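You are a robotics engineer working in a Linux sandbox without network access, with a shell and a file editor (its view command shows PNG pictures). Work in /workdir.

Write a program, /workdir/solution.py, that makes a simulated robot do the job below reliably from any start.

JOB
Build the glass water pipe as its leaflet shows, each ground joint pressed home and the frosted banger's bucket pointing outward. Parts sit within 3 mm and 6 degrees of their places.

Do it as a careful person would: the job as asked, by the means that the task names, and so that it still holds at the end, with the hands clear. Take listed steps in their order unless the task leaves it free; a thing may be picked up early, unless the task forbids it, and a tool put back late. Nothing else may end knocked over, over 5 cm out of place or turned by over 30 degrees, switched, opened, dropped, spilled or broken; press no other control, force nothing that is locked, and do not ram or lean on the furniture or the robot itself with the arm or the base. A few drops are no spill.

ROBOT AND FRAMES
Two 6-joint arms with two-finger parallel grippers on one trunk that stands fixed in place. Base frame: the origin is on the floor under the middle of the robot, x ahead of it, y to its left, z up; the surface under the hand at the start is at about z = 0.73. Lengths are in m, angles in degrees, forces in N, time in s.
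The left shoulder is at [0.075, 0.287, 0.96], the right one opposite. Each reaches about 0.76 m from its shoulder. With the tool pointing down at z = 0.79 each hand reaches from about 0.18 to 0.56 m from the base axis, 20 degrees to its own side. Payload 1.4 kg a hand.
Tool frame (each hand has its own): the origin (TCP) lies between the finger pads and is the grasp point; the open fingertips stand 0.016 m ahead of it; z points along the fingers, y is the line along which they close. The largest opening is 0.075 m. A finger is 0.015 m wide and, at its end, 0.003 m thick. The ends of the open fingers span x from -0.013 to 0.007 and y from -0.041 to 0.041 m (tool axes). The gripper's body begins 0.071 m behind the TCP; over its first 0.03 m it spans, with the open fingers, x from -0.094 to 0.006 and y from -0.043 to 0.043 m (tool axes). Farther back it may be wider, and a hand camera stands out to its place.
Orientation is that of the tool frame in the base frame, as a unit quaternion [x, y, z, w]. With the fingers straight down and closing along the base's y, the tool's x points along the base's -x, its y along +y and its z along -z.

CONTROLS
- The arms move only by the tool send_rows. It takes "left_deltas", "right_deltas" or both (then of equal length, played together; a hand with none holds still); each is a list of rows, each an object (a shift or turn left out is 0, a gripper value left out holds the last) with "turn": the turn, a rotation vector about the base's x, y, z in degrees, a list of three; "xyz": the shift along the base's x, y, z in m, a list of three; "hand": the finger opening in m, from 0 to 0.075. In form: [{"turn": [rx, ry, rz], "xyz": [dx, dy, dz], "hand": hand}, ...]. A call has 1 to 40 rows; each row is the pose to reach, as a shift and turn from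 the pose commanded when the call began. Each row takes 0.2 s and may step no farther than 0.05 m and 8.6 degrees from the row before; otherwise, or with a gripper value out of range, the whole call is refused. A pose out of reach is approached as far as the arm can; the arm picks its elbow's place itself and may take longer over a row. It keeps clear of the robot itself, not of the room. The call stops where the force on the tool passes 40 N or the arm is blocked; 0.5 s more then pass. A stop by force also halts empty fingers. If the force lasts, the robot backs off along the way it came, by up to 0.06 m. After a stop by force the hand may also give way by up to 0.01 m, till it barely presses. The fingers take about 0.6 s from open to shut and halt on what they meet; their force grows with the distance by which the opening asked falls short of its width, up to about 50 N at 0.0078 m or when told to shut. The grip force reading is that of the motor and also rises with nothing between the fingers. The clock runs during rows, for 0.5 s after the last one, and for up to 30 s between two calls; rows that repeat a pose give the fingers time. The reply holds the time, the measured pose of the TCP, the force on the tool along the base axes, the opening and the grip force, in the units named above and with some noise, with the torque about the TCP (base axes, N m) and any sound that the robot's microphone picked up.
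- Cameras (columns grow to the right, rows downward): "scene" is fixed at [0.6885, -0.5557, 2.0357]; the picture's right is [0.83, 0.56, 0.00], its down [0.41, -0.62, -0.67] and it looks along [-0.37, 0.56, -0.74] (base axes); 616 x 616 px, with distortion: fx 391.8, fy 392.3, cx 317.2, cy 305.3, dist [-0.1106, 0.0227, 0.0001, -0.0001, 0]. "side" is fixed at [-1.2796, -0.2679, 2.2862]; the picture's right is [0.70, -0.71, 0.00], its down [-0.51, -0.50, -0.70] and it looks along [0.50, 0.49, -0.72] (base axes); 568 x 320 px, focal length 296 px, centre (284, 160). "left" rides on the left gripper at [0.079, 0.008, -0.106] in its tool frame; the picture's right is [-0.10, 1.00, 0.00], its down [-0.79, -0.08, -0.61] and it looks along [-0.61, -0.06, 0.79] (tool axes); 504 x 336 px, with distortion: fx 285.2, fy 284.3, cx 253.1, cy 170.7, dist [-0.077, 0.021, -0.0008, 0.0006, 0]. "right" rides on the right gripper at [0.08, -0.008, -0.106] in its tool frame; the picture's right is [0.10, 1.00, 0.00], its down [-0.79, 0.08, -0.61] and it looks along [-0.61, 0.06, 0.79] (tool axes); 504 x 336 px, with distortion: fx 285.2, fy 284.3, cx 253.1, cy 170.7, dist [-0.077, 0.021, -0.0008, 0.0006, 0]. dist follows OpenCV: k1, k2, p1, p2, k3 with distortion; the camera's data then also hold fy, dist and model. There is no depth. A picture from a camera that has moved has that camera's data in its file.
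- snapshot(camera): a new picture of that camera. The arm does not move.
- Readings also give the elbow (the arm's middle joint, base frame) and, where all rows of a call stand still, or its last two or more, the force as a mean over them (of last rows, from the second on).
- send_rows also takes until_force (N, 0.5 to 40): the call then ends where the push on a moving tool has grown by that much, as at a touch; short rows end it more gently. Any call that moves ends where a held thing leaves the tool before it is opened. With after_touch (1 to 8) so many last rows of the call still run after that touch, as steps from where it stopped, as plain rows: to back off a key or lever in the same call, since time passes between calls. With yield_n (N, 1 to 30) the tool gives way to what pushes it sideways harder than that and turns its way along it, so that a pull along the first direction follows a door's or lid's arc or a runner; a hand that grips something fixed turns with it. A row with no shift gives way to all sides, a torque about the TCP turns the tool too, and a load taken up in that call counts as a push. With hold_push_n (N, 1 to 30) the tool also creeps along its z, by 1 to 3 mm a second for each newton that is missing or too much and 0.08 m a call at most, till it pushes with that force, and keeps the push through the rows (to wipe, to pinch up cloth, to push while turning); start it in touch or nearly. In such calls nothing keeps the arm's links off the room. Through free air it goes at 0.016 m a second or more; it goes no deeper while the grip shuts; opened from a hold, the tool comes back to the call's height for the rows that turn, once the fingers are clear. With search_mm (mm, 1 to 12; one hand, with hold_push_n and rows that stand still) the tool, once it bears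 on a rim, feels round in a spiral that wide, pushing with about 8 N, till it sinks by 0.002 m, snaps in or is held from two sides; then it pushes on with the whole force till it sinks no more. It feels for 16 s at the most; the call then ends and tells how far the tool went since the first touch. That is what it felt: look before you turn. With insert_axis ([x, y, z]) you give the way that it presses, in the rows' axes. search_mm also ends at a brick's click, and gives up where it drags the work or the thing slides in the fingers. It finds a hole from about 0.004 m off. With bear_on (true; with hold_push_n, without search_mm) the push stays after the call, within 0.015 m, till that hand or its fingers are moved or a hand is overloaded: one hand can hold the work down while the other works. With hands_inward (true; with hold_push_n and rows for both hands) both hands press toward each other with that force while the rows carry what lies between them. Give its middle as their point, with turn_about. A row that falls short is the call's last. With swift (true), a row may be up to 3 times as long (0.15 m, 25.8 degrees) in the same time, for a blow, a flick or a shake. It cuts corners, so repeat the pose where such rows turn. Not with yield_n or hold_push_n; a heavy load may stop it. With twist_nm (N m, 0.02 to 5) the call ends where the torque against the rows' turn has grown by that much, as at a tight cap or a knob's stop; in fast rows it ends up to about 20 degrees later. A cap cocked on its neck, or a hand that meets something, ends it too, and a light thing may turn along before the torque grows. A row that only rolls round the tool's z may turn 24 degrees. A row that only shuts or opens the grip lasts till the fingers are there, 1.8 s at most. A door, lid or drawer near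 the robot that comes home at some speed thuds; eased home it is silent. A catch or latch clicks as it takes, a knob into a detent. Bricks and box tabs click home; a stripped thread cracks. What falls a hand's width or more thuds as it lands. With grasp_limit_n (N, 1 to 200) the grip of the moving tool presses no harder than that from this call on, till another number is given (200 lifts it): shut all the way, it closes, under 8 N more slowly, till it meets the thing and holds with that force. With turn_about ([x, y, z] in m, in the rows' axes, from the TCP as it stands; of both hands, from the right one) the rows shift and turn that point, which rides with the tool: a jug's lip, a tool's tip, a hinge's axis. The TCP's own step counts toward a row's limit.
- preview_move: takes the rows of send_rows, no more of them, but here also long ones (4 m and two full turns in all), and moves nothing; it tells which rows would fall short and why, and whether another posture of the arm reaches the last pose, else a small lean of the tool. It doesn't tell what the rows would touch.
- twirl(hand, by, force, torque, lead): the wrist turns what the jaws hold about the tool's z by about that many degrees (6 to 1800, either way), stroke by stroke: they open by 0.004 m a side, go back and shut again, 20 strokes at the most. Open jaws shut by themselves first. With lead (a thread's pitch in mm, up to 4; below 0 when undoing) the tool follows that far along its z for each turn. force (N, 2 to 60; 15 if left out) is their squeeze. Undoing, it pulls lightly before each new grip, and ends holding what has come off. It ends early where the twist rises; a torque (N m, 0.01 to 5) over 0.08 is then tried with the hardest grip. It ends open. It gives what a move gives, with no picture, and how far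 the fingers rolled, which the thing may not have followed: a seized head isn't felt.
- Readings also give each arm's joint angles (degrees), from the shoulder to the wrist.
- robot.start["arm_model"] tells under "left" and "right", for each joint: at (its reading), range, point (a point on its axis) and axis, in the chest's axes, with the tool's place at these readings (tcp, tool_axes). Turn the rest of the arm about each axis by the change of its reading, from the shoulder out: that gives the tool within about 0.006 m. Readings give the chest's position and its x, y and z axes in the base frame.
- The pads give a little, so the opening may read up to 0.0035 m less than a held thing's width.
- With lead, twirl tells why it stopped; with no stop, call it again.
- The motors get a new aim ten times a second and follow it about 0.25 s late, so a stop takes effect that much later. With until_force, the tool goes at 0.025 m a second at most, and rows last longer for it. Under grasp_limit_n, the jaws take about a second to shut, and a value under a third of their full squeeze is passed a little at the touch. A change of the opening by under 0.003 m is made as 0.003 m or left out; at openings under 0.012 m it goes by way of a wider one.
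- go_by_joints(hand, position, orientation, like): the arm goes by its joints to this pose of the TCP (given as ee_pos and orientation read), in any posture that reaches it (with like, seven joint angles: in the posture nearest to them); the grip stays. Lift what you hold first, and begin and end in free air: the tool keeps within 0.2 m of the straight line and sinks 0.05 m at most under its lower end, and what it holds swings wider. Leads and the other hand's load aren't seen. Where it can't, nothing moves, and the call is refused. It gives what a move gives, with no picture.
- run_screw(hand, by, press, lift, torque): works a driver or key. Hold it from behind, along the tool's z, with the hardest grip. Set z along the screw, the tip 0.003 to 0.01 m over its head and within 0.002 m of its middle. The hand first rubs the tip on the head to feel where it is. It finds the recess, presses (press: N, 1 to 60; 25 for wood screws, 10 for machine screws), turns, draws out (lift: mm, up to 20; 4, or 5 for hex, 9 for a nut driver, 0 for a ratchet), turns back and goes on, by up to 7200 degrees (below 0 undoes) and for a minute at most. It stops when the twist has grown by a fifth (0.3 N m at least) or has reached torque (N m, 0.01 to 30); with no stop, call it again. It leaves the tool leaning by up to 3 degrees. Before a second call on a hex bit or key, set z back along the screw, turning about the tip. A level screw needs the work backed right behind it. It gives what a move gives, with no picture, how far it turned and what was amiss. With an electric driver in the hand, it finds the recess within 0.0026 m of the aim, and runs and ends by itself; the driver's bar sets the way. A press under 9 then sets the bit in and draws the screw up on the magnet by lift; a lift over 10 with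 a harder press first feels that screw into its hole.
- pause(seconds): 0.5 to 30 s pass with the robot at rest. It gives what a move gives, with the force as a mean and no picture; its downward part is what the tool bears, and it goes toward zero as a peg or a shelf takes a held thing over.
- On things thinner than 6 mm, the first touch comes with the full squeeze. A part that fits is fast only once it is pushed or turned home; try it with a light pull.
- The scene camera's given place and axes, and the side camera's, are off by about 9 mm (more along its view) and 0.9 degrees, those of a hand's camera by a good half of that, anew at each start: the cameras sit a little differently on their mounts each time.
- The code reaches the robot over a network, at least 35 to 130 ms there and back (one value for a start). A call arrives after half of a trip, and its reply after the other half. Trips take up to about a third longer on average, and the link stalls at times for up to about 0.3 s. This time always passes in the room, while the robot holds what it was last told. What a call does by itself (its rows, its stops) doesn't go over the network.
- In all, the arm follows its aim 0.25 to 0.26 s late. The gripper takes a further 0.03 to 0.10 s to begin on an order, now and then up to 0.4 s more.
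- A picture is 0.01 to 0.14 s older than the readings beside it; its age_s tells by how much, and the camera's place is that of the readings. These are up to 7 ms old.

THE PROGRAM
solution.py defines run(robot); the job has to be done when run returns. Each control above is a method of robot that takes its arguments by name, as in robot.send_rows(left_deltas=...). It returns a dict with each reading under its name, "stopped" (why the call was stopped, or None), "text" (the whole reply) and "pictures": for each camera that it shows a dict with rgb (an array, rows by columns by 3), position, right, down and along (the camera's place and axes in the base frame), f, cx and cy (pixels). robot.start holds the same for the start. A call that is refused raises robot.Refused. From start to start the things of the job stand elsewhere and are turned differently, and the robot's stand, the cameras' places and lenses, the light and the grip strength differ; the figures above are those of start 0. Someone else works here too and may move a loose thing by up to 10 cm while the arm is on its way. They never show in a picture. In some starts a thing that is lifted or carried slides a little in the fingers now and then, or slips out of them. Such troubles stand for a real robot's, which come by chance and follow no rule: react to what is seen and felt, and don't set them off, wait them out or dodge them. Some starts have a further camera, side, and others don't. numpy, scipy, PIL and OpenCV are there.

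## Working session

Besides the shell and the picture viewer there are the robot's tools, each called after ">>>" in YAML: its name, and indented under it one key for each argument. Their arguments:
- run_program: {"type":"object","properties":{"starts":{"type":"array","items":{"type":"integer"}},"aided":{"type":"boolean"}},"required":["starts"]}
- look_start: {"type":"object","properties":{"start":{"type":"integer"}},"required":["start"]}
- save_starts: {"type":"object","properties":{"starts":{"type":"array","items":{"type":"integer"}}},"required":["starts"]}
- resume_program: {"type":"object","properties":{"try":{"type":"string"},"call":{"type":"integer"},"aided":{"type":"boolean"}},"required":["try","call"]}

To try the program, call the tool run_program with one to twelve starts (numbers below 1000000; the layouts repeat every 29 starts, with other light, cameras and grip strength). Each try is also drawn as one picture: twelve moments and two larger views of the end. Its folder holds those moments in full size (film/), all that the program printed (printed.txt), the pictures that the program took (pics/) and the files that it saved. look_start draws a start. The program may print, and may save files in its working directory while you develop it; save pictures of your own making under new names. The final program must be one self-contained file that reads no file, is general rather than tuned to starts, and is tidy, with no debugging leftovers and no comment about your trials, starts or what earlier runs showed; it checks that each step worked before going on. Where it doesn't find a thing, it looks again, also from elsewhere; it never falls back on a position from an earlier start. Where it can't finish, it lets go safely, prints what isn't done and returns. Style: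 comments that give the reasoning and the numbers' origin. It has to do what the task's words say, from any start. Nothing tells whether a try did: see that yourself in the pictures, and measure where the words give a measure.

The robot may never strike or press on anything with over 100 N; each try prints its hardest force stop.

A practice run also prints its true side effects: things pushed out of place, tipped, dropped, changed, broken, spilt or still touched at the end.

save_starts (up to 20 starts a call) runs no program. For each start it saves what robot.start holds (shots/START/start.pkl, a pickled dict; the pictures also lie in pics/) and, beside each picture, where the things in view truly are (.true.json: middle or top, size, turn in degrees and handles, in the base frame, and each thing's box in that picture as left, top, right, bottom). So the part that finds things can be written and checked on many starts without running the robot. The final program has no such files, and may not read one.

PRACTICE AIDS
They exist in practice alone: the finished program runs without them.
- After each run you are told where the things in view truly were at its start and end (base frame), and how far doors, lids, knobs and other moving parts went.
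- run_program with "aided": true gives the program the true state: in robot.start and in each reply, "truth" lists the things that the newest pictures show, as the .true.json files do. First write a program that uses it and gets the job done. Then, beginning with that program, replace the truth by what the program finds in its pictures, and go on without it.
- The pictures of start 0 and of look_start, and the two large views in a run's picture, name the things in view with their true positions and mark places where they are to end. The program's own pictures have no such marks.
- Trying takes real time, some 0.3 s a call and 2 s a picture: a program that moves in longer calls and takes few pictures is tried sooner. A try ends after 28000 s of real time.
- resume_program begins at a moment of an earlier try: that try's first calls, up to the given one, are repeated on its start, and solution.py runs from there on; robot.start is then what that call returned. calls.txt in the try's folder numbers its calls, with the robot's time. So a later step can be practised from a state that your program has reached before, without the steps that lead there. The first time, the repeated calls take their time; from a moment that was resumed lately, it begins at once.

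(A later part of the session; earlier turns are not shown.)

```bash
cd /workdir; python3 - <<'E'
from show_truth import things
import pickle,numpy as np
for s in range(16,29):
    T=things(s); st=pickle.load(open(f'shots/{s}/start.pkl','rb'))
    g=lambda n:[(t['centre'][:2],t.get('yaw')) for t in T if t['name']==n]
    print(s,len(T),'base',g('pipe base'),'r1',g('first bamboo rack'),'r2',g('second bamboo rack'))
    for t in T:
        if 'tilt' not in t: print('   ??',t); continue
        if t['tilt']>1 or t['foot_top_z'][0]<0.7335 and 'rack' not in t['name'] and 'base' not in t['name']: print('       ',t['name'],t['centre'],t['yaw'],t['tilt'],t['foot_top_z'])
E
cat > solution.py <<'E'
import numpy as np
from scipy.spatial.transform import Rotation as R
def run(robot):
    s=robot.start
    print([m for m in dir(robot) if not m.startswith('__')])
    print(s.get('truth'))
    # look at the leaflet
    def go(hand,pos,rot):
        q=rot.as_quat()
        try:
            r=robot.go_by_joints(hand=hand,position=list(pos),orientation=list(q))
            print(r['text'])
        except robot.Refused as e: print('refused',e)
        return robot.snapshot(camera=hand)
    down=R.from_quat([0,1,0,0])
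    for p,pitch in [((0.45,0.02,0.98),-25),((0.55,0.02,0.97),-25),((0.62,0.10,0.97),-25),((0.62,0.0,0.97),-25),((0.62,-0.08,0.97),-25),((0.62,0.10,0.90),-25),((0.62,0.0,0.90),-25),((0.62,-0.08,0.90),-25),((0.45,0.02,0.98),-25)]:
        r=go('left',p,R.from_euler('y',pitch,degrees=True)*down)
    print(r['text'], r.keys())
E
```

```text
16 16 base [] r1 [([0.476, 0.332], -84.0)] r2 []
   ?? {'name': 'teal t-shirt', 'centre': [0.701, -0.481, 0.774], 'corners': [[0.553, -0.417, 0.737], [0.6, -0.566, 0.732], [0.777, -0.545, 0.791], [0.772, -0.392, 0.733]], 'top_z': 0.874, 'own_corners': [[0.693, -0.388, 0.733], [0.72, -0.492, 0.732], [0.572, -0.401, 0.742], [0.76, -0.413, 0.731]], 'lies_open': 0.12, 'neck': [0.669, -0.592, 0.734]}
17 16 base [([0.398, 0.02], -90.0)] r1 [] r2 [([0.408, -0.229], -85.0)]
18 16 base [([0.398, 0.02], -90.0)] r1 [] r2 [([0.392, -0.245], -94.0)]
19 16 base [([0.398, 0.07], -90.0)] r1 [] r2 [([0.405, -0.209], -88.0)]
        reclaim catcher [0.281, -0.027, 0.745] 0.0 90 [0.73, 0.76]
20 16 base [([0.398, 0.07], -90.0)] r1 [] r2 [([0.391, -0.221], -81.0)]
21 16 base [([0.498, 0.07], -90.0)] r1 [] r2 [([0.486, -0.191], -91.0)]
        short downstem [0.597, 0.202, 0.741] -43.0 82 [0.724, 0.757]
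22 15 base [] r1 [([0.485, 0.301], -87.0)] r2 [([0.499, -0.24], -75.0)]
        long downstem [0.413, 0.405, 0.77] 23.0 0 [0.73, 0.811]
        short downstem [0.496, 0.166, 0.741] -164.0 82 [0.724, 0.757]
23 16 base [([0.448, -0.03], -90.0)] r1 [] r2 [([0.428, -0.305], -90.0)]
        reclaim catcher [0.31, -0.092, 0.745] 160.0 90 [0.73, 0.76]
        short downstem [0.284, 0.104, 0.741] 158.0 82 [0.724, 0.757]
        round bowl [0.268, 0.3, 0.742] 168.0 73 [0.715, 0.77]
24 16 base [([0.398, -0.03], -90.0)] r1 [] r2 [([0.407, -0.284], -83.0)]
        round bowl [0.425, 0.393, 0.742] 72.0 73 [0.715, 0.77]
25 16 base [] r1 [([0.428, 0.345], -90.0)] r2 [([0.453, -0.209], -87.0)]
        long downstem [0.379, 0.473, 0.74] 117.0 85 [0.72, 0.759]
        round bowl [0.295, 0.413, 0.742] 135.0 73 [0.715, 0.77]
26 16 base [([0.498, 0.12], -90.0)] r1 [([0.478, 0.395], -90.0)] r2 []
        long downstem [0.353, 0.268, 0.74] 123.0 85 [0.72, 0.759]
        short downstem [0.324, 0.521, 0.741] -149.0 82 [0.724, 0.757]
27 16 base [([0.448, -0.08], -90.0)] r1 [] r2 [([0.461, -0.322], -86.0)]
28 16 base [([0.498, 0.07], -90.0)] r1 [([0.519, 0.361], -86.0)] r2 [([0.492, -0.21], -93.0)]
        honeycomb diffuser [0.407, 0.22, 0.74] -74.0 98 [0.721, 0.758]
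        long downstem [0.595, 0.225, 0.74] 80.0 85 [0.72, 0.759]
        small ash catcher [0.381, 0.418, 0.769] -82.0 0 [0.73, 0.809]
```

```bash
cd /workdir; python3 - <<'E'
from PIL import Image
i=Image.open('shots/10/pics/000_scene.png').crop((180,160,460,380)).resize((1400,1100),Image.LANCZOS); i.save('/tmp/a.png')
E
```

```text
(no output)
```

View /tmp/a.png

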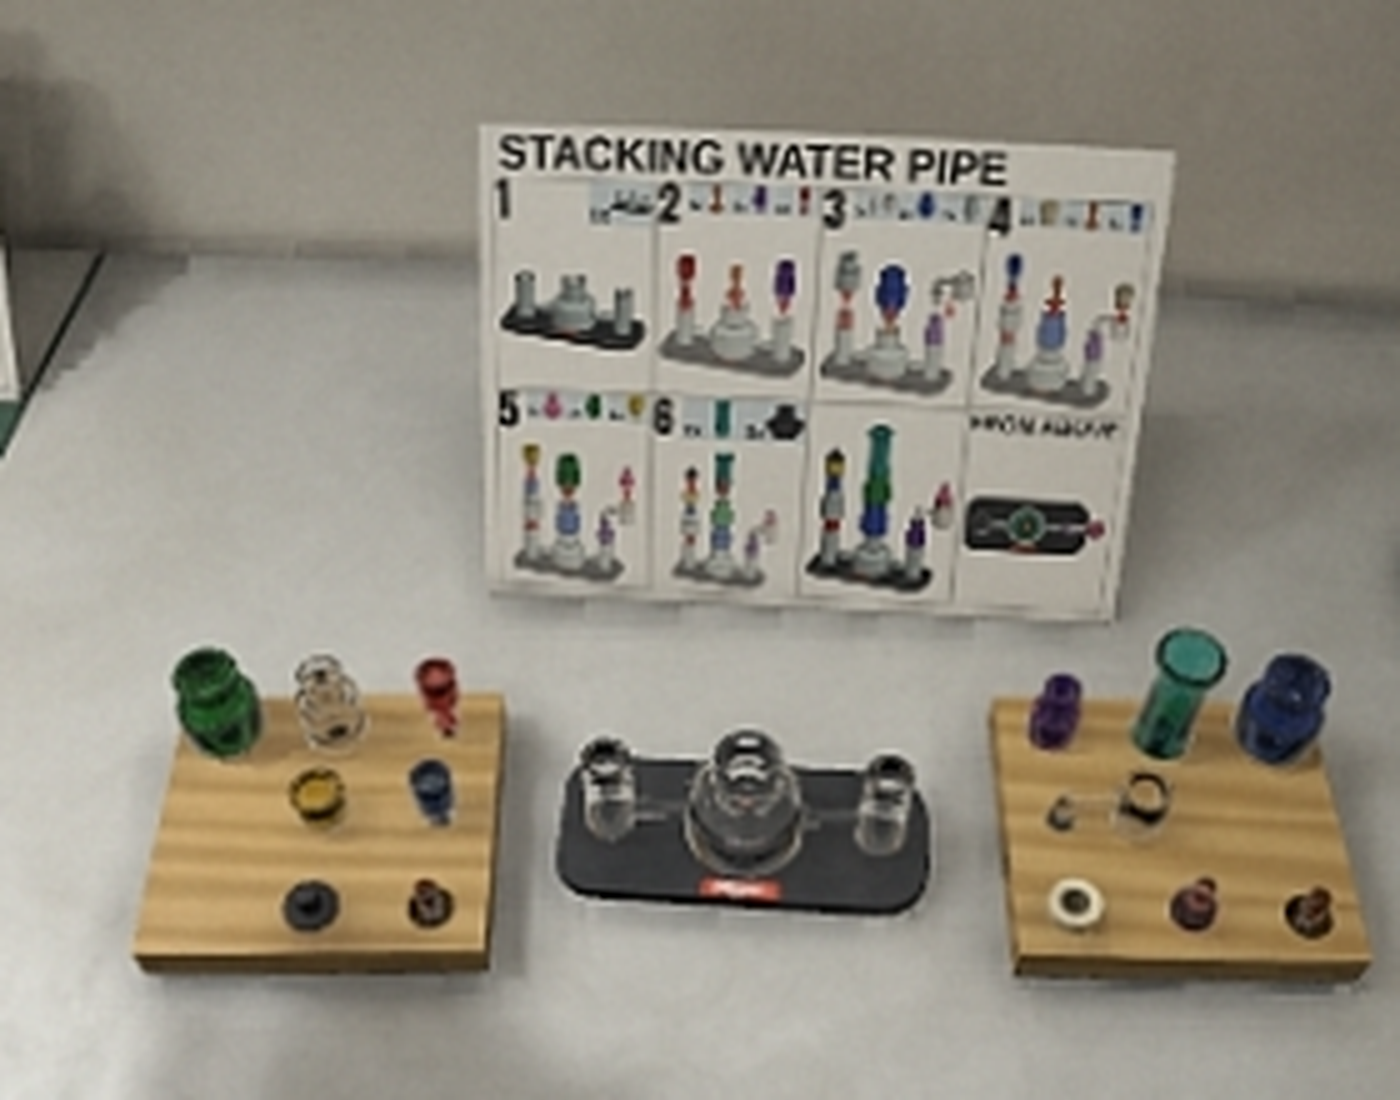

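```bash
cd /workdir; cat > solution.py <<'E'
import numpy as np
from scipy.spatial.transform import Rotation as R
def run(robot):
    s=robot.start
    print([m for m in dir(robot) if not m.startswith('__')])
    print(s.get('truth'))
    def go(hand,pos,rot):
        q=rot.as_quat()
        try:
            r=robot.go_by_joints(hand=hand,position=list(pos),orientation=list(q))
            print(r['text'])
        except robot.Refused as e: print('refused',e)
        return robot.snapshot(camera=hand)
    down=R.from_quat([0,1,0,0])
    for p,pitch in [((0.45,0.02,0.98),-15),((0.56,0.02,0.93),-15),((0.60,0.10,0.93),-15),((0.60,0.0,0.93),-15),((0.60,-0.08,0.93),-15),((0.58,-0.08,0.85),-15),((0.58,0.0,0.85),-15),((0.58,0.10,0.85),-15),((0.45,0.02,0.98),-15)]:
        r=go('left',p,R.from_euler('y',pitch,degrees=True)*down)
    print(r['text'], r.keys())
E
```

```text
(no output)
```

>>> run_program:
  starts: [0]
  aided: true

```text
start 0: the program ran to its end; ended at 3 s after 18 calls; force stops 0; side effects: none; picture: runs/004_start0/film.png
truly, at the start (base frame, m): honeycomb diffuser middle [0.343, 0.215, 0.757], turned -92.0 degrees; honeycomb diffuser middle [0.358, -0.321, 0.757], turned -103.0 degrees; banger liner middle [0.389, -0.189, 0.752], turned -103.0 degrees; bubble cap middle [0.374, -0.255, 0.771], turned -103.0 degrees; bowl lid middle [0.345, 0.283, 0.764], turned -92.0 degrees; long downstem middle [0.467, 0.212, 0.774], turned -92.0 degrees; reclaim catcher middle [0.499, -0.147, 0.745], turned -15.0 degrees; blue chamber middle [0.479, -0.349, 0.778], turned -103.0 degrees; small ash catcher middle [0.469, 0.28, 0.777], turned -92.0 degrees; frosted banger middle [0.444, -0.226, 0.765], turned -103.0 degrees; short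 downstem middle [0.405, 0.213, 0.766], turned -92.0 degrees; green chamber middle [0.471, 0.348, 0.778], turned -92.0 degrees; round bowl middle [0.407, 0.281, 0.762], turned -92.0 degrees; straight mouthpiece middle [0.494, -0.282, 0.787], turned -103.0 degrees; pipe base middle [0.448, 0.02, 0.772], turned -90.0 degrees; first bamboo rack middle [0.407, 0.281, 0.744], turned -92.0 degrees
truly, at the end (base frame, m): honeycomb diffuser middle [0.358, -0.321, 0.757], turned -103.0 degrees; banger liner middle [0.389, -0.189, 0.752], turned -103.0 degrees; bubble cap middle [0.374, -0.255, 0.771], turned -103.0 degrees; long downstem middle [0.467, 0.212, 0.774], turned -92.0 degrees; reclaim catcher middle [0.499, -0.147, 0.745], turned -15.0 degrees; blue chamber middle [0.479, -0.349, 0.778], turned -103.0 degrees; small ash catcher middle [0.469, 0.28, 0.777], turned -92.0 degrees; frosted banger middle [0.444, -0.226, 0.765], turned -103.0 degrees; green chamber middle [0.471, 0.348, 0.778], turned -92.0 degrees; straight mouthpiece middle [0.494, -0.282, 0.787], turned -103.0 degrees; pipe base middle [0.448, 0.02, 0.772], turned -90.0 degrees; pipe leaflet middle [0.712, -0.084, 0.863], turned -94.0 degrees; first bamboo rack middle [0.407, 0.281, 0.744], turned -92.0 degrees; second bamboo rack middle [0.434, -0.269, 0.744], turned -103.0 degrees
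.778], 'size': [0.049, 0.047, 0.081], 'yaw': -92.0, 'tilt': 0, 'foot_top_z': [0.738, 0.819]}, {'name': 'round bowl', 'centre': [0.407, 0.281, 0.762], 'size': [0.032, 0.032, 0.049], 'yaw': -92.0, 'tilt': 0, 'foot_top_z': [0.738, 0.787]}, {'name': 'straight mouthpiece', 'centre': [0.494, -0.282, 0.787], 'size': [0.041, 0.039, 0.099], 'yaw': -103.0, 'tilt': 0, 'foot_top_z': [0.738, 0.837]}, {'name': 'pipe base', 'centre': [0.448, 0.02, 0.772], 'size': [0.22, 0.096, 0.085], 'yaw': -90.0, 'tilt': 0, 'foot_top_z': [0.73, 0.815]}, {'name': 'first bamboo rack', 'centre': [0.407, 0.281, 0.744], 'size': [0.2, 0.18, 0.029], 'yaw': -92.0, 'tilt': 0, 'foot_top_z': [0.73, 0.759]}]
clock: 1.4
left_ee_pos: [0.4585, 0.0094, 0.9862]
left_orientation: [-0.001, 0.987, -0.026, 0.162]
left_contact_force: [-4.0, 3.6, -3.2]
left_torque: [-0.23, -0.24, -0.05]
left_opening: 0.0751
left_finger_force: 0.0
left_joint angles: [36.1, 52.2, 0.0, 26.6, 84.3, 98.5, 34.9]
left_elbow: [0.2451, 0.1648, 1.1218]
right_ee_pos: [0.2568, -0.4731, 1.0065]
right_orientation: [0.001, 1.0, -0.007, 0.002]
right_contact_force: [1.1, 0.1, -0.5]
right_torque: [0.0, 0.03, 0.01]
right_opening: 0.0751
right_finger_force: 0.1
right_joint angles: [-35.4, 4.9, 0.0, 93.4, 81.0, 90.5, -35.3]
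right_elbow: [0.095, -0.3248, 1.2231]
chest position: [-0.0, -0.0001, 0.96]
chest axes: [[1.0, 0.0, -0.0001], [0.0, 1.0, 0.0], [0.0001, 0.0, 1.0]]
refused it found no way there; nothing moved
refused it found no way there; nothing moved
refused it found no way there; nothing moved
refused it found no way there; nothing moved
refused it found no way there; nothing moved
refused it found no way there; nothing moved
refused it found no way there; nothing moved
clock: 3.3
left_ee_pos: [0.459, 0.0109, 0.9839]
left_orientation: [-0.002, 0.987, -0.024, 0.159]
left_contact_force: [-5.0, 3.9, -3.3]
left_torque: [-0.19, -0.2, 0.01]
left_opening: 0.0751
left_finger_force: 0.0
left_joint angles: [35.9, 52.3, 0.0, 26.9, 84.3, 98.4, 34.9]
left_elbow: [0.2449, 0.166, 1.121]
right_ee_pos: [0.2567, -0.4732, 1.0065]
right_orientation: [0.001, 1.0, -0.007, 0.002]
right_contact_force: [-0.4, 0.0, 0.1]
right_torque: [0.03, 0.0, 0.0]
right_opening: 0.0751
right_finger_force: 0.0
right_joint angles: [-35.4, 4.9, 0.0, 93.4, 81.0, 90.5, -35.3]
right_elbow: [0.095, -0.3248, 1.2231]
chest position: [-0.0001, -0.0001, 0.96]
chest axes: [[1.0, 0.0, 0.0], [0.0, 1.0, 0.0], [0.0, 0.0, 1.0]]
taken dict_keys(['stopped', 'text', 'taken', 'truth', 'pictures'])
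```

```bash
cd /workdir; ls runs/004_start0 runs/004_start0/*/ | head -80; head -c 1500 runs/004_start0/printed.txt; cat runs/004_start0/calls.txt | head -30; cat runs/004_start0/pics/*left.true.json | head -c 600
```

```text
runs/004_start0:
calls.txt
film
film.png
pics
printed.txt
solution.py

runs/004_start0/film/:
00_0s.png
01_0s.png
02_0s.png
03_0s.png
04_0s.png
05_0s.png
06_3s.png
07_3s.png
08_3s.png
09_3s.png
10_3s.png
11_3s.png

runs/004_start0/pics/:
000_left.json
000_left.png
000_right.json
000_right.png
000_scene.json
000_scene.png
000_side.json
000_side.png
002_left.json
002_left.png
004_left.json
004_left.png
006_left.json
006_left.png
008_left.json
008_left.png
010_left.json
010_left.png
012_left.json
012_left.png
014_left.json
014_left.png
016_left.json
016_left.png
018_left.json
018_left.png
['Refused', '_answer', '_n', 'start']
[{'name': 'honeycomb diffuser', 'centre': [0.343, 0.215, 0.757], 'size': [0.026, 0.026, 0.047], 'yaw': -92.0, 'tilt': 0, 'foot_top_z': [0.734, 0.781]}, {'name': 'honeycomb diffuser', 'centre': [0.358, -0.321, 0.757], 'size': [0.026, 0.026, 0.047], 'yaw': -103.0, 'tilt': 0, 'foot_top_z': [0.734, 0.781]}, {'name': 'banger liner', 'centre': [0.389, -0.189, 0.752], 'size': [0.03, 0.03, 0.037], 'yaw': -103.0, 'tilt': 0, 'foot_top_z': [0.734, 0.771]}, {'name': 'bubble cap', 'centre': [0.374, -0.255, 0.771], 'size': [0.027, 0.027, 0.04], 'yaw': -103.0, 'tilt': 0, 'foot_top_z': [0.751, 0.791]}, {'name': 'bowl lid', 'centre': [0.345, 0.283, 0.764], 'size': [0.032, 0.032, 0.027], 'yaw': -92.0, 'tilt': 0, 'foot_top_z': [0.751, 0.778]}, {'name': 'long downstem', 'centre': [0.467, 0.212, 0.774], 'size': [0.024, 0.024, 0.081], 'yaw': -92.0, 'tilt': 0, 'foot_top_z': [0.734, 0.815]}, {'name': 'reclaim catcher', 'centre': [0.499, -0.147, 0.745],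 'size': [0.03, 0.03, 0.067], 'yaw': -15.0, 'tilt': 90, 'foot_top_z': [0.73, 0.76]}, {'name': 'blue chamber', 'centre': [0.479, -0.349, 0.778], 'size': [0.049, 0.047, 0.081], 'yaw': -103.0, 'tilt': 0, 'foot_top_z': [0.738, 0.819]}, {'name': 'small ash catcher', 'centre': [0.469, 0.28, 0.777], 'size': [0.038, 0.038, 0.079], 'yaw': -92.0, 'tilt': 0, 'foot_top_z': [0.738, 0.817]}, {'name': 'frosted banger', 'centre': [0.444, -0.226, 0.765], 'size': [0.069, 0.03, 0.055], 'yaw': -103.0, 'tilt': 0, 'foot_top_z': [0.738, 1 1.4 s go_by_joints
2 1.5 s snapshot
3 1.6 s snapshot
4 1.8 s snapshot
5 1.9 s snapshot
6 2.1 s snapshot
7 2.2 s snapshot
8 2.4 s snapshot
9 2.5 s snapshot
10 3.3 s go_by_joints
11 3.4 s snapshotcat: 'runs/004_start0/pics/*left.true.json': No such file or directory
```

View /workdir/runs/004_start0/film.png

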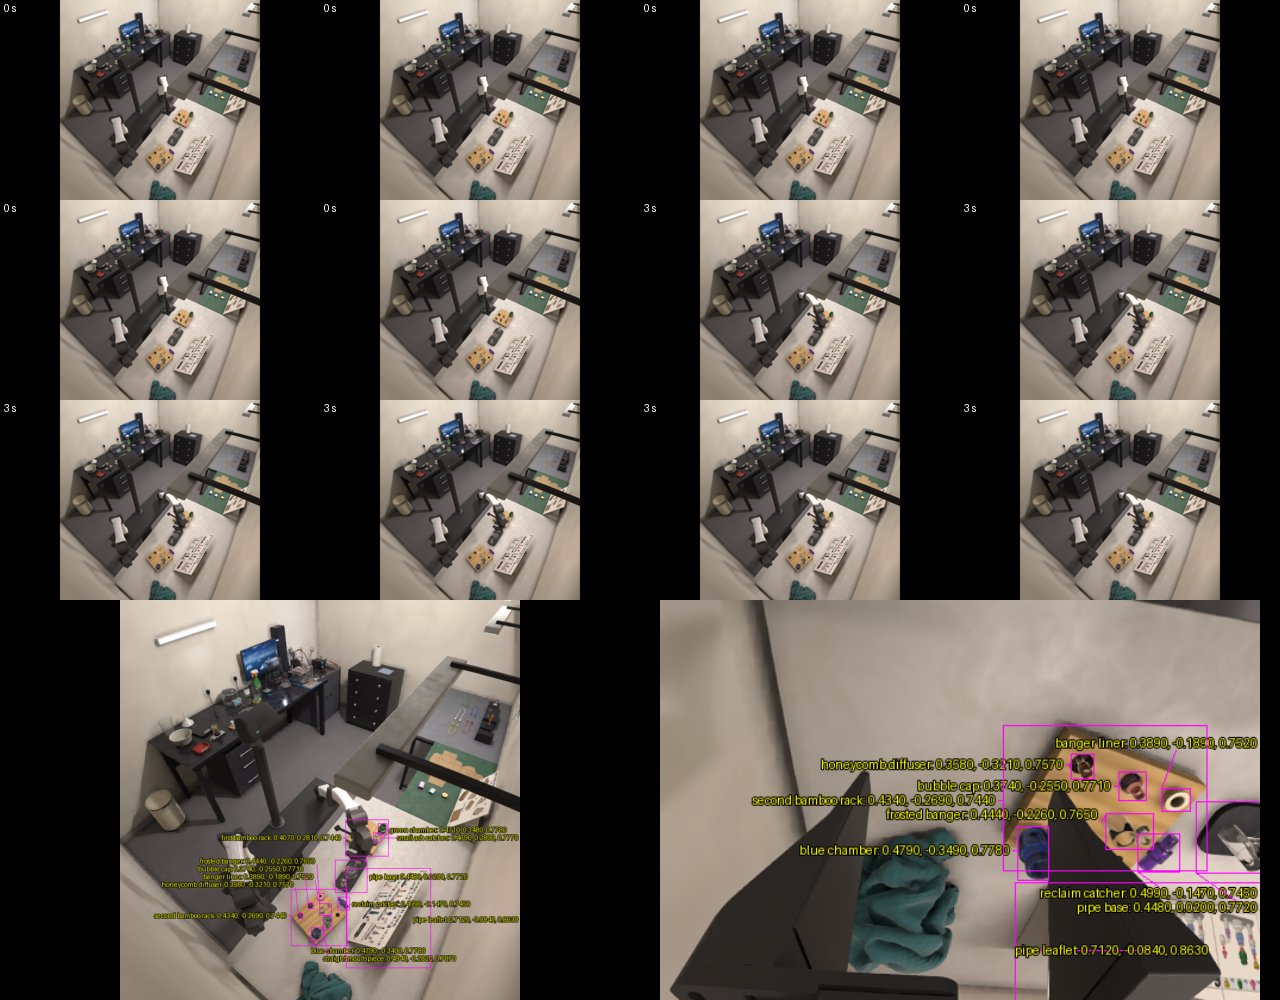

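```bash
cd /workdir; cat > kin0.py <<'E'
import numpy as np,pickle
from scipy.spatial.transform import Rotation as R
np.set_printoptions(precision=4,suppress=True,linewidth=160)
def zero_model(m):
    idx=[0,1,3,4,5,6]
    P=np.array(m['point'])[idx];A=np.array(m['axis'])[idx];q=np.radians(np.array(m['at'])[idx])
    A/=np.linalg.norm(A,axis=1)[:,None]
    t=np.array(m['tcp']);Rt=np.array(m['tool_axes']).T
    for i in range(5,-1,-1):
        r=R.from_rotvec(-q[i]*A[i]).as_matrix()
        for j in range(i+1,6):
            P[j]=P[i]+r@(P[j]-P[i]);A[j]=r@A[j]
        t=P[i]+r@(t-P[i]);Rt=r@Rt
    return P,A,t,Rt
if __name__=='__main__':
  for s in (0,1,5):
    st=pickle.load(open(f'shots/{s}/start.pkl','rb'))
    for h in('left','right'):
        P,A,t,Rt=zero_model(st['arm_model'][h]); print(s,h);print(np.c_[P,A]);print(t);print(Rt)
E
python3 kin0.py
```

```text
0 left
[[ 0.06    0.3    -0.0409  0.      0.     -1.    ]
 [ 0.08    0.3     0.     -0.0001  1.      0.    ]
 [ 0.0799  0.3     0.264  -0.0001  1.      0.    ]
 [ 0.02    0.3     0.5091 -0.0001  1.     -0.    ]
 [-0.0196  0.2999  0.5831 -1.     -0.0001 -0.0001]
 [ 0.0199  0.2647  0.5831 -0.0001  1.     -0.0001]]
[0.064  0.1336 0.5832]
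[[ 1.     -0.0002  0.0001]
 [ 0.0001  0.0001 -1.    ]
 [ 0.0002  1.      0.0001]]
0 right
[[ 0.06   -0.3    -0.0409  0.      0.      1.    ]
 [ 0.08   -0.3    -0.      0.      1.      0.    ]
 [ 0.08   -0.3     0.264   0.      1.     -0.    ]
 [ 0.0199 -0.3     0.5089  0.      1.      0.    ]
 [-0.0195 -0.3     0.583   1.     -0.      0.0001]
 [ 0.0199 -0.2647  0.583   0.      1.      0.0001]]
[ 0.064  -0.1337  0.583 ]
[[ 1.     -0.      0.    ]
 [ 0.0001  0.0001  1.    ]
 [ 0.     -1.      0.0001]]
1 left
[[ 0.06    0.3    -0.0409  0.      0.     -1.    ]
 [ 0.08    0.3     0.      0.      1.      0.    ]
 [ 0.08    0.3     0.264   0.      1.     -0.    ]
 [ 0.02    0.3     0.509   0.      1.     -0.    ]
 [-0.0195  0.3     0.583  -1.      0.      0.0001]
 [ 0.02    0.2647  0.583   0.      1.      0.0001]]
[0.064  0.1337 0.583 ]
[[ 1.      0.0001 -0.    ]
 [-0.     -0.0001 -1.    ]
 [-0.0001  1.     -0.0001]]
1 right
[[ 0.06   -0.3    -0.0409  0.      0.      1.    ]
 [ 0.08   -0.3     0.     -0.      1.      0.    ]
 [ 0.08   -0.3     0.264  -0.      1.      0.    ]
 [ 0.02   -0.3     0.509  -0.      1.     -0.    ]
 [-0.0195 -0.3     0.583   1.      0.     -0.0002]
 [ 0.02   -0.2648  0.5829 -0.      1.      0.    ]]
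[ 0.064  -0.1337  0.5829]
[[ 1.     -0.0001 -0.    ]
 [ 0.0001  0.      1.    ]
 [-0.0001 -1.      0.    ]]
5 left
[[ 0.06    0.3    -0.0409  0.      0.     -1.    ]
 [ 0.08    0.3     0.      0.      1.      0.    ]
 [ 0.08    0.3     0.264   0.      1.     -0.    ]
 [ 0.0201  0.3     0.509   0.      1.      0.    ]
 [-0.0194  0.3001  0.583  -1.      0.0001  0.    ]
 [ 0.0202  0.2647  0.5829  0.      1.      0.    ]]
[0.0641 0.1338 0.583 ]
[[ 1.     -0.     -0.    ]
 [ 0.     -0.     -1.    ]
 [-0.0001  1.     -0.    ]]
5 right
[[ 0.06   -0.3    -0.0409  0.      0.      1.    ]
 [ 0.08   -0.2999  0.     -0.      1.      0.    ]
 [ 0.08   -0.2999  0.264  -0.      1.      0.    ]
 [ 0.02   -0.3     0.5091 -0.      1.      0.    ]
 [-0.0195 -0.3     0.5831  1.     -0.     -0.    ]
 [ 0.0201 -0.2646  0.583  -0.      1.     -0.0001]]
[ 0.0641 -0.1337  0.5831]
[[ 1.     -0.0001 -0.    ]
 [ 0.     -0.0001  1.    ]
 [-0.0001 -1.     -0.0001]]
```

View /workdir/runs/004_start0/pics/002_left.png

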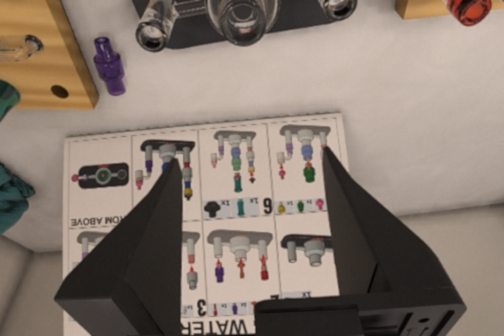

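```bash
cd /workdir; which gcc cc g++ clang tcc rustc go; python3 -c "
import cv2,numpy,scipy,PIL;print(cv2.__version__,numpy.__version__,scipy.__version__,PIL.__version__, hasattr(cv2,'dnn'))
import pkgutil;print(sorted(m.name for m in pkgutil.iter_modules() if 'site-packages' in str(m.module_finder)))
import time;a=numpy.random.rand(2000,2000).astype('f');t=time.time();a@a;print(16/(time.time()-t),'GF')"; lscpu | grep -E 'Model name|Flags' | cut -c1-900; df -h /workdir /tmp
cat > kin.py <<'E'
import numpy as np
from scipy.spatial.transform import Rotation as R
np.set_printoptions(precision=4,suppress=True,linewidth=170)
LO=np.radians([-148,-88,2,-88,2,-118]);HI=np.radians([173,118,175,88,178,118])
def model(h):
    s=1 if h=='left' else -1
    P=np.array([[.06,.3*s,.9191],[.08,.3*s,.96],[.08,.3*s,1.224],[.02,.3*s,1.469],[-.0195,.3*s,1.543],[.02,.2647*s,1.543]])
    A=np.array([[0,0,-s],[0,1,0],[0,1,0],[0,1,0],[-s,0,0],[0,1,0]],float)
    return P,A,np.array([.064,.1337*s,1.543]),np.array([[1,0,0],[0,0,-s],[0,s,0]],float)
def rot(a,t):
    K=np.array([[0,-a[2],a[1]],[a[2],0,-a[0]],[-a[1],a[0],0]]);return np.eye(3)+np.sin(t)*K+(1-np.cos(t))*K@K
def fk(h,q,jac=False):
    P,A,t,Rt=model(h);M=np.eye(3);o=np.zeros(3);ps=[];ax=[]
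    for i in range(6):
        p=M@P[i]+o;a=M@A[i];ps.append(p);ax.append(a)
        r=rot(a,q[i]);M=r@M;o=r@(o-p)+p
    p=M@t+o
    if jac:
        ps=np.array(ps);ax=np.array(ax)
        return p,M@Rt,np.r_[np.cross(ax,p-ps).T,ax.T]
    return p,M@Rt
def ik(h,p,Rm):
    """closed form, elbow up"""
    s=1 if h=='left' else -1
    z=Rm[:,2];w=p-0.044*Rm[:,0]-0.1663*z
    d=w[:2]-[.06,.3*s];az=np.arctan2(d[1],d[0]);q1=-s*az
    er=np.array([np.cos(az),np.sin(az),0]);n=np.array([-np.sin(az),np.cos(az),0])
    q5=np.arccos(np.clip(-s*z@n,-1,1))
    phi=np.arctan2(z@er,z[2])%(2*np.pi)
    l=np.sin(phi)*er+np.cos(phi)*np.array([0,0,1.]);u=np.cross(n,l)
    j4=w-0.074*l;r=np.hypot(*d)-0.074*np.sin(phi)-.02;hh=j4[2]-.96
    a,b=.264,np.hypot(.06,.245);be=np.arctan2(.06,.245);D=np.hypot(r,hh)
    c=(D*D-a*a-b*b)/(2*a*b)
    if c>1: return None
    e=np.arccos(c);q3=e+be;q2=np.arctan2(r,hh)-np.arctan2(b*np.sin(e),a+b*np.cos(e));q4=phi-q2-q3
    x=Rm[:,0];q6=np.arctan2(np.cross(u,x)@z,u@x)*(-s)
    return np.array([q1,q2,q3,q4,q5,q6])
def margin(q):
    if q is None: return -99
    return np.degrees(min((q-LO).min(),(HI-q).min(),q[2]-np.radians(14)))
def tool(az,pitch,roll=0):
    """fingers down, then pitched forward by pitch, heading az (deg)"""
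    return (R.from_euler('z',az,degrees=True)*R.from_euler('y',-pitch,degrees=True)*R.from_quat([0,1,0,0])*R.from_euler('z',roll,degrees=True)).as_matrix()
if __name__=='__main__':
    for h,q in(('left',[41.7,12.5,83.3,83.9,89.6,41.5]),('right',[-35.5,4.9,93.4,81.0,90.5,-35.3]),('left',[36.1,52.2,26.6,84.3,98.5,34.9]),('right',[16.1,32.2,66.6,44.3,58.5,34.9])):
        p,M=fk(h,np.radians(q));print(p,R.from_matrix(M).as_quat(),np.degrees(ik(h,p,M)))
    for name,h,p in [('top far','left',(.498,.07,1.0)),('top far2','right',(.498,-.03,1.0)),('top far3','left',(.498,.02,1.0)),('top far3','left',(.498,-.03,1.0)),('blue far','right',(.498,.12,.87)),('Lstack','left',(.498,.06,.95)),('Lstack','left',(.448,0.0,.95)),('Rstack','right',(.498,.04,.9)),('rackfar','right',(.62,-.24,.80)),('racknear','left',(.30,.2,.78)),('tablenear','left',(.27,.3,.745)),('tablefar','left',(.6,.2,.745))]:
        print(name,h,p)
        for pitch in(-45,-30,-15,0,15,25,35,45,60,75,90):
            print('  %3d'%pitch,''.join('#' if margin(ik(h,np.array(p),tool(az,pitch)))>8 else ('+' if margin(ik(h,np.array(p),tool(az,pitch)))>0 else '.') for az in range(-180,180,10)))
E
python3 kin.py
```

```text
4.12.0 2.3.5 1.16.1 12.3.0 True
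['OpenGL', 'PIL', 'absl', 'etils', 'fsspec', 'glfw', 'importlib_resources', 'mujoco', 'numpy', 'scipy', 'typing_extensions', 'zipp']
338.9833056356739 GF
Filesystem      Size  Used Avail Use% Mounted on
/dev/vda        252G  1.5G   80G   2% /
/dev/vda        252G  1.5G   80G   2% /
[0.2603 0.081  1.0124] [ 0.0018  1.     -0.0043 -0.0004] [41.7 12.5 83.3 83.9 89.6 41.5]
[ 0.2566 -0.4733  1.0065] [ 0.0018  1.     -0.0071  0.0025] [-35.5   4.9  93.4  81.   90.5 -35.3]
[0.4583 0.0092 0.986 ] [-0.0006  0.9865 -0.0254  0.1619] [36.1 52.2 26.6 84.3 98.5 34.9]
[ 0.5149 -0.0559  1.0215] [0.0644 0.9148 0.3635 0.1641] [16.1 32.2 66.6 44.3 58.5 34.9]
top far left (0.498, 0.07, 1.0)
  -45 ...+#.....................+#........
  -30 ...++......................#........
  -15 ...+................................
    0 ....................................
   15 ....................................
   25 ...........+#######+................
   35 .........+############..............
   45 .........#############+.............
   60 ........+##############.............
   75 ........+##############.............
   90 .........+############+.............
top far2 right (0.498, -0.03, 1.0)
  -45 .........+#.....................+#..
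  -30 .........+.......................#..
  -15 ....................................
    0 ....................................
   15 ....................................
   25 ....................###.............
   35 ................###########.........
   45 ...............#############........
   60 ...............##############.......
   75 ..............+##############.......
   90 ...............+############+.......
top far3 left (0.498, 0.02, 1.0)
  -45 ...#......................#+........
  -30 ...+.......................+........
  -15 ....................................
    0 ....................................
   15 ....................................
   25 ....................................
   35 ..........##########................
   45 .........############+..............
   60 ........##############..............
   75 ........##############..............
   90 ........+############+..............
top far3 left (0.498, -0.03, 1.0)
  -45 ..+.......................#.........
  -30 ..+.................................
  -15 ....................................
    0 ....................................
   15 ....................................
   25 ....................................
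   35 ............######..................
   45 ..........##########................
   60 ........#############...............
   75 ........##############..............
   90 ........+############+..............
blue far right (0.498, 0.12, 0.87)
  -45 ..........+.........................
  -30 ....................................
  -15 ....................................
    0 ....................................
   15 ....................................
   25 ....................................
   35 ....................######..........
   45 ..................##########........
   60 .................############.......
   75 ................##############......
   90 ................#############+......
Lstack left (0.498, 0.06, 0.95)
  -45 ...+#+....................##........
  -30 ...+#.....................##........
  -15 ...++.....................++........
    0 ....................................
   15 ..............+++...................
   25 .........+############..............
   35 ........+##############.............
   45 ........###############.............
   60 ........###############.............
   75 ........###############.............
   90 .........+############..............
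Lstack left (0.448, 0.0, 0.95)
  -45 ..+#+....................##.........
  -30 ..+#+....................##.........
  -15 ..+#.....................+#.........
    0 ....................................
   15 ..........++#####+++................
   25 .......+#############+..............
   35 .......+##############..............
   45 .......###############+.............
   60 .......###############+.............
   75 .......###############..............
   90 ........+############+..............
Rstack right (0.498, 0.04, 0.9)
  -45 ..........#+.....................#+.
  -30 ..........#......................#+.
  -15 ..................................+.
    0 ....................................
   15 ....................................
   25 ...................#######..........
   35 ................############........
   45 ................#############.......
   60 ...............##############.......
   75 ...............###############......
   90 ...............+#############.......
rackfar right (0.62, -0.24, 0.8)
  -45 .......#......................#+....
  -30 .......#......................#+....
  -15 .......#......................#+....
    0 ....................................
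   15 ....................................
   25 .............+###########...........
   35 ............##############..........
   45 ............##############..........
   60 ............##############+.........
   75 ............##############..........
   90 ............+###++++++###+..........
racknear left (0.3, 0.2, 0.78)
  -45 ..###########++++++###########+.....
  -30 ..+###########################......
  -15 ...##########################+......
    0 ....########################+.......
   15 .....######################+........
   25 .....+####################+.........
   35 ......+###################..........
   45 .......+######+++++######...........
   60 ........+###++.....+####............
   75 ..........##........+#+.............
   90 ....................................
tablenear left (0.27, 0.3, 0.745)
  -45 ...+#############################+..
  -30 ....+###########################+...
  -15 .....###########################....
    0 ......#########################.....
   15 .......+#####################+......
   25 ........#####################.......
   35 .........######+++++++######........
   45 ..........####+.......+####.........
   60 ...........+##+.......+##+..........
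   75 .............#+.......+#............
   90 ....................................
tablefar left (0.6, 0.2, 0.745)
  -45 .....##.....................#+......
  -30 .....##.....................#+......
  -15 .....+#.....................#+......
    0 .....+......................++......
   15 .............#########..............
   25 ..........###############...........
   35 ..........###############...........
   45 ..........###############...........
   60 ..........###############...........
   75 ..........###############...........
   90 ..........+##+.......+##............which: no gcc in (/usr/local/sbin:/usr/local/bin:/usr/sbin:/usr/bin:/sbin:/bin)
which: no cc in (/usr/local/sbin:/usr/local/bin:/usr/sbin:/usr/bin:/sbin:/bin)
which: no g++ in (/usr/local/sbin:/usr/local/bin:/usr/sbin:/usr/bin:/sbin:/bin)
which: no clang in (/usr/local/sbin:/usr/local/bin:/usr/sbin:/usr/bin:/sbin:/bin)
which: no tcc in (/usr/local/sbin:/usr/local/bin:/usr/sbin:/usr/bin:/sbin:/bin)
which: no rustc in (/usr/local/sbin:/usr/local/bin:/usr/sbin:/usr/bin:/sbin:/bin)
which: no go in (/usr/local/sbin:/usr/local/bin:/usr/sbin:/usr/bin:/sbin:/bin)
bash: lscpu: command not found
```

>>> run_program:
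  starts: [10]
  aided: true

```text
start 10: the program ran to its end; ended at 12 s after 19 calls; force stops 0; side effects: none; picture: runs/005_start10/film.png
truly, at the start (base frame, m): honeycomb diffuser middle [0.422, 0.194, 0.757], turned -85.0 degrees; honeycomb diffuser middle [0.451, -0.303, 0.757], turned -88.0 degrees; banger liner middle [0.445, -0.167, 0.752], turned -88.0 degrees; bubble cap middle [0.448, -0.235, 0.771], turned -88.0 degrees; bowl lid middle [0.416, 0.261, 0.764], turned -85.0 degrees; long downstem middle [0.546, 0.205, 0.774], turned -85.0 degrees; reclaim catcher middle [0.569, -0.162, 0.771], turned -88.0 degrees; blue chamber middle [0.575, -0.298, 0.778], turned -88.0 degrees; small ash catcher middle [0.539, 0.273, 0.777], turned -85.0 degrees; frosted banger middle [0.508, -0.19, 0.765], turned -88.0 degrees; short downstem middle [0.484, 0.199, 0.766], turned -85.0 degrees; green chamber middle [0.533, 0.34, 0.778], turned -85.0 degrees; round bowl middle [0.478, 0.267, 0.762], turned -85.0 degrees; straight mouthpiece middle [0.572, -0.23, 0.787], turned -88.0 degrees; first bamboo rack middle [0.478, 0.267, 0.744], turned -85.0 degrees; second bamboo rack middle [0.51, -0.233, 0.744], turned -88.0 degrees
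truly, at the end (base frame, m): honeycomb diffuser middle [0.422, 0.194, 0.757], turned -85.0 degrees; honeycomb diffuser middle [0.451, -0.303, 0.757], turned -88.0 degrees; banger liner middle [0.445, -0.167, 0.752], turned -88.0 degrees; bubble cap middle [0.448, -0.235, 0.771], turned -88.0 degrees; bowl lid middle [0.416, 0.261, 0.764], turned -85.0 degrees; long downstem middle [0.546, 0.205, 0.774], turned -85.0 degrees; reclaim catcher middle [0.569, -0.162, 0.771], turned -88.0 degrees; blue chamber middle [0.575, -0.298, 0.778], turned -88.0 degrees; small ash catcher middle [0.539, 0.273, 0.777], turned -85.0 degrees; frosted banger middle [0.508, -0.19, 0.765], turned -88.0 degrees; short downstem middle [0.484, 0.199, 0.766], turned -85.0 degrees; green chamber middle [0.533, 0.34, 0.778], turned -85.0 degrees; round bowl middle [0.478, 0.267, 0.762], turned -85.0 degrees; straight mouthpiece middle [0.572, -0.23, 0.787], turned -88.0 degrees; first bamboo rack middle [0.478, 0.267, 0.744], turned -85.0 degrees; pipe base middle [0.498, 0.02, 0.772], turned -90.0 degrees
, 0.8875]
34.3936970851396
[0.5142, 0.1903, 0.9867]
{'stopped': None, 'text': 'every row is in reach', 'every row is in reach': '', 'truth': [{'name': 'honeycomb diffuser', 'centre': [0.422, 0.194, 0.757], 'size': [0.026, 0.026, 0.047], 'yaw': -85.0, 'tilt': 0, 'foot_top_z': [0.734, 0.781]}, {'name': 'honeycomb diffuser', 'centre': [0.451, -0.303, 0.757], 'size': [0.026, 0.026, 0.047], 'yaw': -88.0, 'tilt': 0, 'foot_top_z': [0.734, 0.781]}, {'name': 'banger liner', 'centre': [0.445, -0.167, 0.752], 'size': [0.03, 0.03, 0.037], 'yaw': -88.0, 'tilt': 0, 'foot_top_z': [0.734, 0.771]}, {'name': 'bubble cap', 'centre': [0.448, -0.235, 0.771], 'size': [0.027, 0.027, 0.04], 'yaw': -88.0, 'tilt':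 0, 'foot_top_z': [0.751, 0.791]}, {'name': 'bowl lid', 'centre': [0.416, 0.261, 0.764], 'size': [0.032, 0.032, 0.027], 'yaw': -85.0, 'tilt': 0, 'foot_top_z': [0.751, 0.778]}, {'name': 'long downstem', 'centre': [0.546, 0.205, 0.774], 'size': [0.024, 0.024, 0.081], 'yaw': -85.0, 'tilt': 0, 'foot_top_z': [0.734, 0.815]}, {'name': 'reclaim catcher', 'centre': [0.569, -0.162, 0.771], 'size': [0.03, 0.03, 0.067], 'yaw': -88.0, 'tilt': 0, 'foot_top_z': [0.738, 0.805]}, {'name': 'blue chamber', 'centre': [0.575, -0.298, 0.778], 'size': [0.049, 0.047, 0.081], 'yaw': -88.0, 'tilt': 0, 'foot_top_z': [0.738, 0.819]}, {'name': 'small ash catcher', 'centre': [0.539, 0.273, 0.777], 'size': [0.038, 0.038, 0.079], 'yaw': -85.0, 'tilt': 0, 'foot_top_z': [0.738, 0.817]}, {'name': 'frosted banger', 'centre': [0.508, -0.19, 0.765], 'size': [0.069, 0.03, 0.055], 'yaw': -88.0, 'tilt': 0, 'foot_top_z': [0.738, 0.793]}, {'name': 'short downstem', 'centre': [0.484, 0.199, 0.766], 'size': [0.024, 0.024, 0.065], 'yaw': -85.0, 'tilt': 0, 'foot_top_z': [0.734, 0.799]}, {'name': 'green chamber', 'centre': [0.533, 0.34, 0.778], 'size': [0.049, 0.047, 0.081], 'yaw': -85.0, 'tilt': 0, 'foot_top_z': [0.738, 0.819]}, {'name': 'round bowl', 'centre': [0.478, 0.267, 0.762], 'size': [0.032, 0.032, 0.049], 'yaw': -85.0, 'tilt': 0, 'foot_top_z': [0.738, 0.787]}, {'name': 'straight mouthpiece', 'centre': [0.572, -0.23, 0.787], 'size': [0.041, 0.039, 0.099], 'yaw': -88.0, 'tilt': 0, 'foot_top_z': [0.738, 0.837]}, {'name': 'first bamboo rack', 'centre': [0.478, 0.267, 0.744], 'size': [0.2, 0.18, 0.029], 'yaw': -85.0, 'tilt': 0, 'foot_top_z': [0.73, 0.759]}, {'name': 'pipe base', 'centre': [0.498, 0.02, 0.772], 'size': [0.22, 0.096, 0.085], 'yaw': -90.0, 'tilt': 0, 'foot_top_z': [0.73, 0.815]}], 'pictures': {}}
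[]
```

```bash
cd /workdir; ls runs/005_start10 runs/005_start10/pics; cut -c1-400 runs/005_start10/printed.txt | head -60
```

```text
runs/005_start10:
calls.txt
film
film.png
log.pkl
pics
printed.txt
solution.py

runs/005_start10/pics:
000_left.json
000_left.png
000_right.json
000_right.png
000_scene.json
000_scene.png
000_side.json
000_side.png
002_left.json
002_left.png
004_left.json
004_left.png
007_left.json
007_left.png
009_left.json
009_left.png
011_left.json
011_left.png
013_left.json
013_left.png
015_left.json
015_left.png
018_left.json
018_left.png
020_left.json
020_left.png
[0.2701, 0.4572, 1.0052] [0.2563, -0.4699, 1.0047]
2.1690802574157715 dict_keys(['stopped', 'text', 'clock', 'left_ee_pos', 'left_orientation', 'left_contact_force', 'left_torque', 'left_opening', 'left_finger_force', 'left_joint angles', 'left_elbow', 'right_ee_pos', 'right_orientation', 'right_contact_force', 'right_torque', 'right_opening', 'right_finger_force', 'right_joint angles', 'right_elbow', "left joints allow a turn about the tool's z o
left_ee_pos: [0.3967, 0.1514, 0.9987]
left_orientation: [0.17, 0.97, -0.032, 0.17]
left_contact_force: [-3.9, 2.1, -2.3]
left_torque: [-0.04, -0.01, -0.01]
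left_opening: 0.075
left_finger_force: 0.1
left_joint angles: [23.9, 12.3, 0.0, 86.5, 61.4, 91.1, 3.8]
left_elbow: [0.1302, 0.2689, 1.2181]
right_ee_pos: [0.2562, -0.4701, 1.0047]
right_orientation: [0.001, 1.0, -0.006, 0.0]
right_contact_force: [0.3, 0.6, 0.1]
right_torque: [-0.01, 0.02, -0.02]
right_opening: 0.075
right_finger_force: 0.1
right_joint angles: [-35.0, 4.6, 0.0, 94.2, 80.8, 90.6, -34.9]
right_elbow: [0.0941, -0.3239, 1.2231]
left joints allow a turn about the tool's z of: [120.0, -120.0]
chest position: [0.0, -0.0, 0.9601]
chest axes: [[1.0, 0.0, 0.0], [0.0, 1.0, 0.0], [0.0, 0.0, 1.0]]
head pan, tilt: [4.0, 54.6] []
1.214738368988037
34.3936970851396
[0.5567, 0.0831, 0.9813]
-99
[0.5932, 0.0782, 0.9724]
-99
[0.5931, 0.0772, 0.9726]
-99
[0.593, 0.0498, 0.9727]
-99
[0.5728, 0.0507, 0.8863]
-99
[0.5737, 0.1088, 0.8864]
20.633769399342487
[0.5739, 0.1878, 0.8875]
34.3936970851396
[0.5142, 0.1903, 0.9867]
{'stopped': None, 'text': 'every row is in reach', 'every row is in reach': '', 'truth': [{'name': 'honeycomb diffuser', 'centre': [0.422, 0.194, 0.757], 'size': [0.026, 0.026, 0.047], 'yaw': -85.0, 'tilt': 0, 'foot_top_z': [0.734, 0.781]}, {'name': 'honeycomb diffuser', 'centre': [0.451, -0.303, 0.757], 'size': [0.026, 0.026, 0.047], 'yaw': -88.0, 'tilt': 0, 'foot_top_z': [0.734, 0.781]}, {'name'
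[]
```

```bash
cd /workdir; cat > mont.py <<'E'
import sys,cv2,numpy as np
def mont(ims,cols,out='/tmp/a.png',scale=1,flip=False,labels=None):
    ims=[cv2.imread(i) if isinstance(i,str) else i for i in ims]
    if flip: ims=[np.ascontiguousarray(i[::-1,::-1]) for i in ims]
    if scale!=1: ims=[cv2.resize(i,None,fx=scale,fy=scale,interpolation=cv2.INTER_CUBIC if scale>1 else cv2.INTER_AREA) for i in ims]
    h=max(i.shape[0] for i in ims);w=max(i.shape[1] for i in ims);rows=-(-len(ims)//cols)
    W=np.zeros((rows*h,cols*w,3),np.uint8)
    for k,i in enumerate(ims):
        y,x=(k//cols)*h,(k%cols)*w;W[y:y+i.shape[0],x:x+i.shape[1]]=i
        if labels is not None: cv2.putText(W,str(labels[k]),(x+3,y+14),0,.45,(0,255,255),1,cv2.LINE_AA)
    cv2.imwrite(out,W)
if __name__=='__main__':
    import os
    f=sys.argv[4:];mont(f,int(sys.argv[1]),scale=float(sys.argv[2]),flip=int(sys.argv[3]),labels=[os.path.basename(x) for x in f])
E
python3 mont.py 2 2 1 runs/005_start10/pics/{004,007,013,015}_left.png
```

```text
(no output)
```

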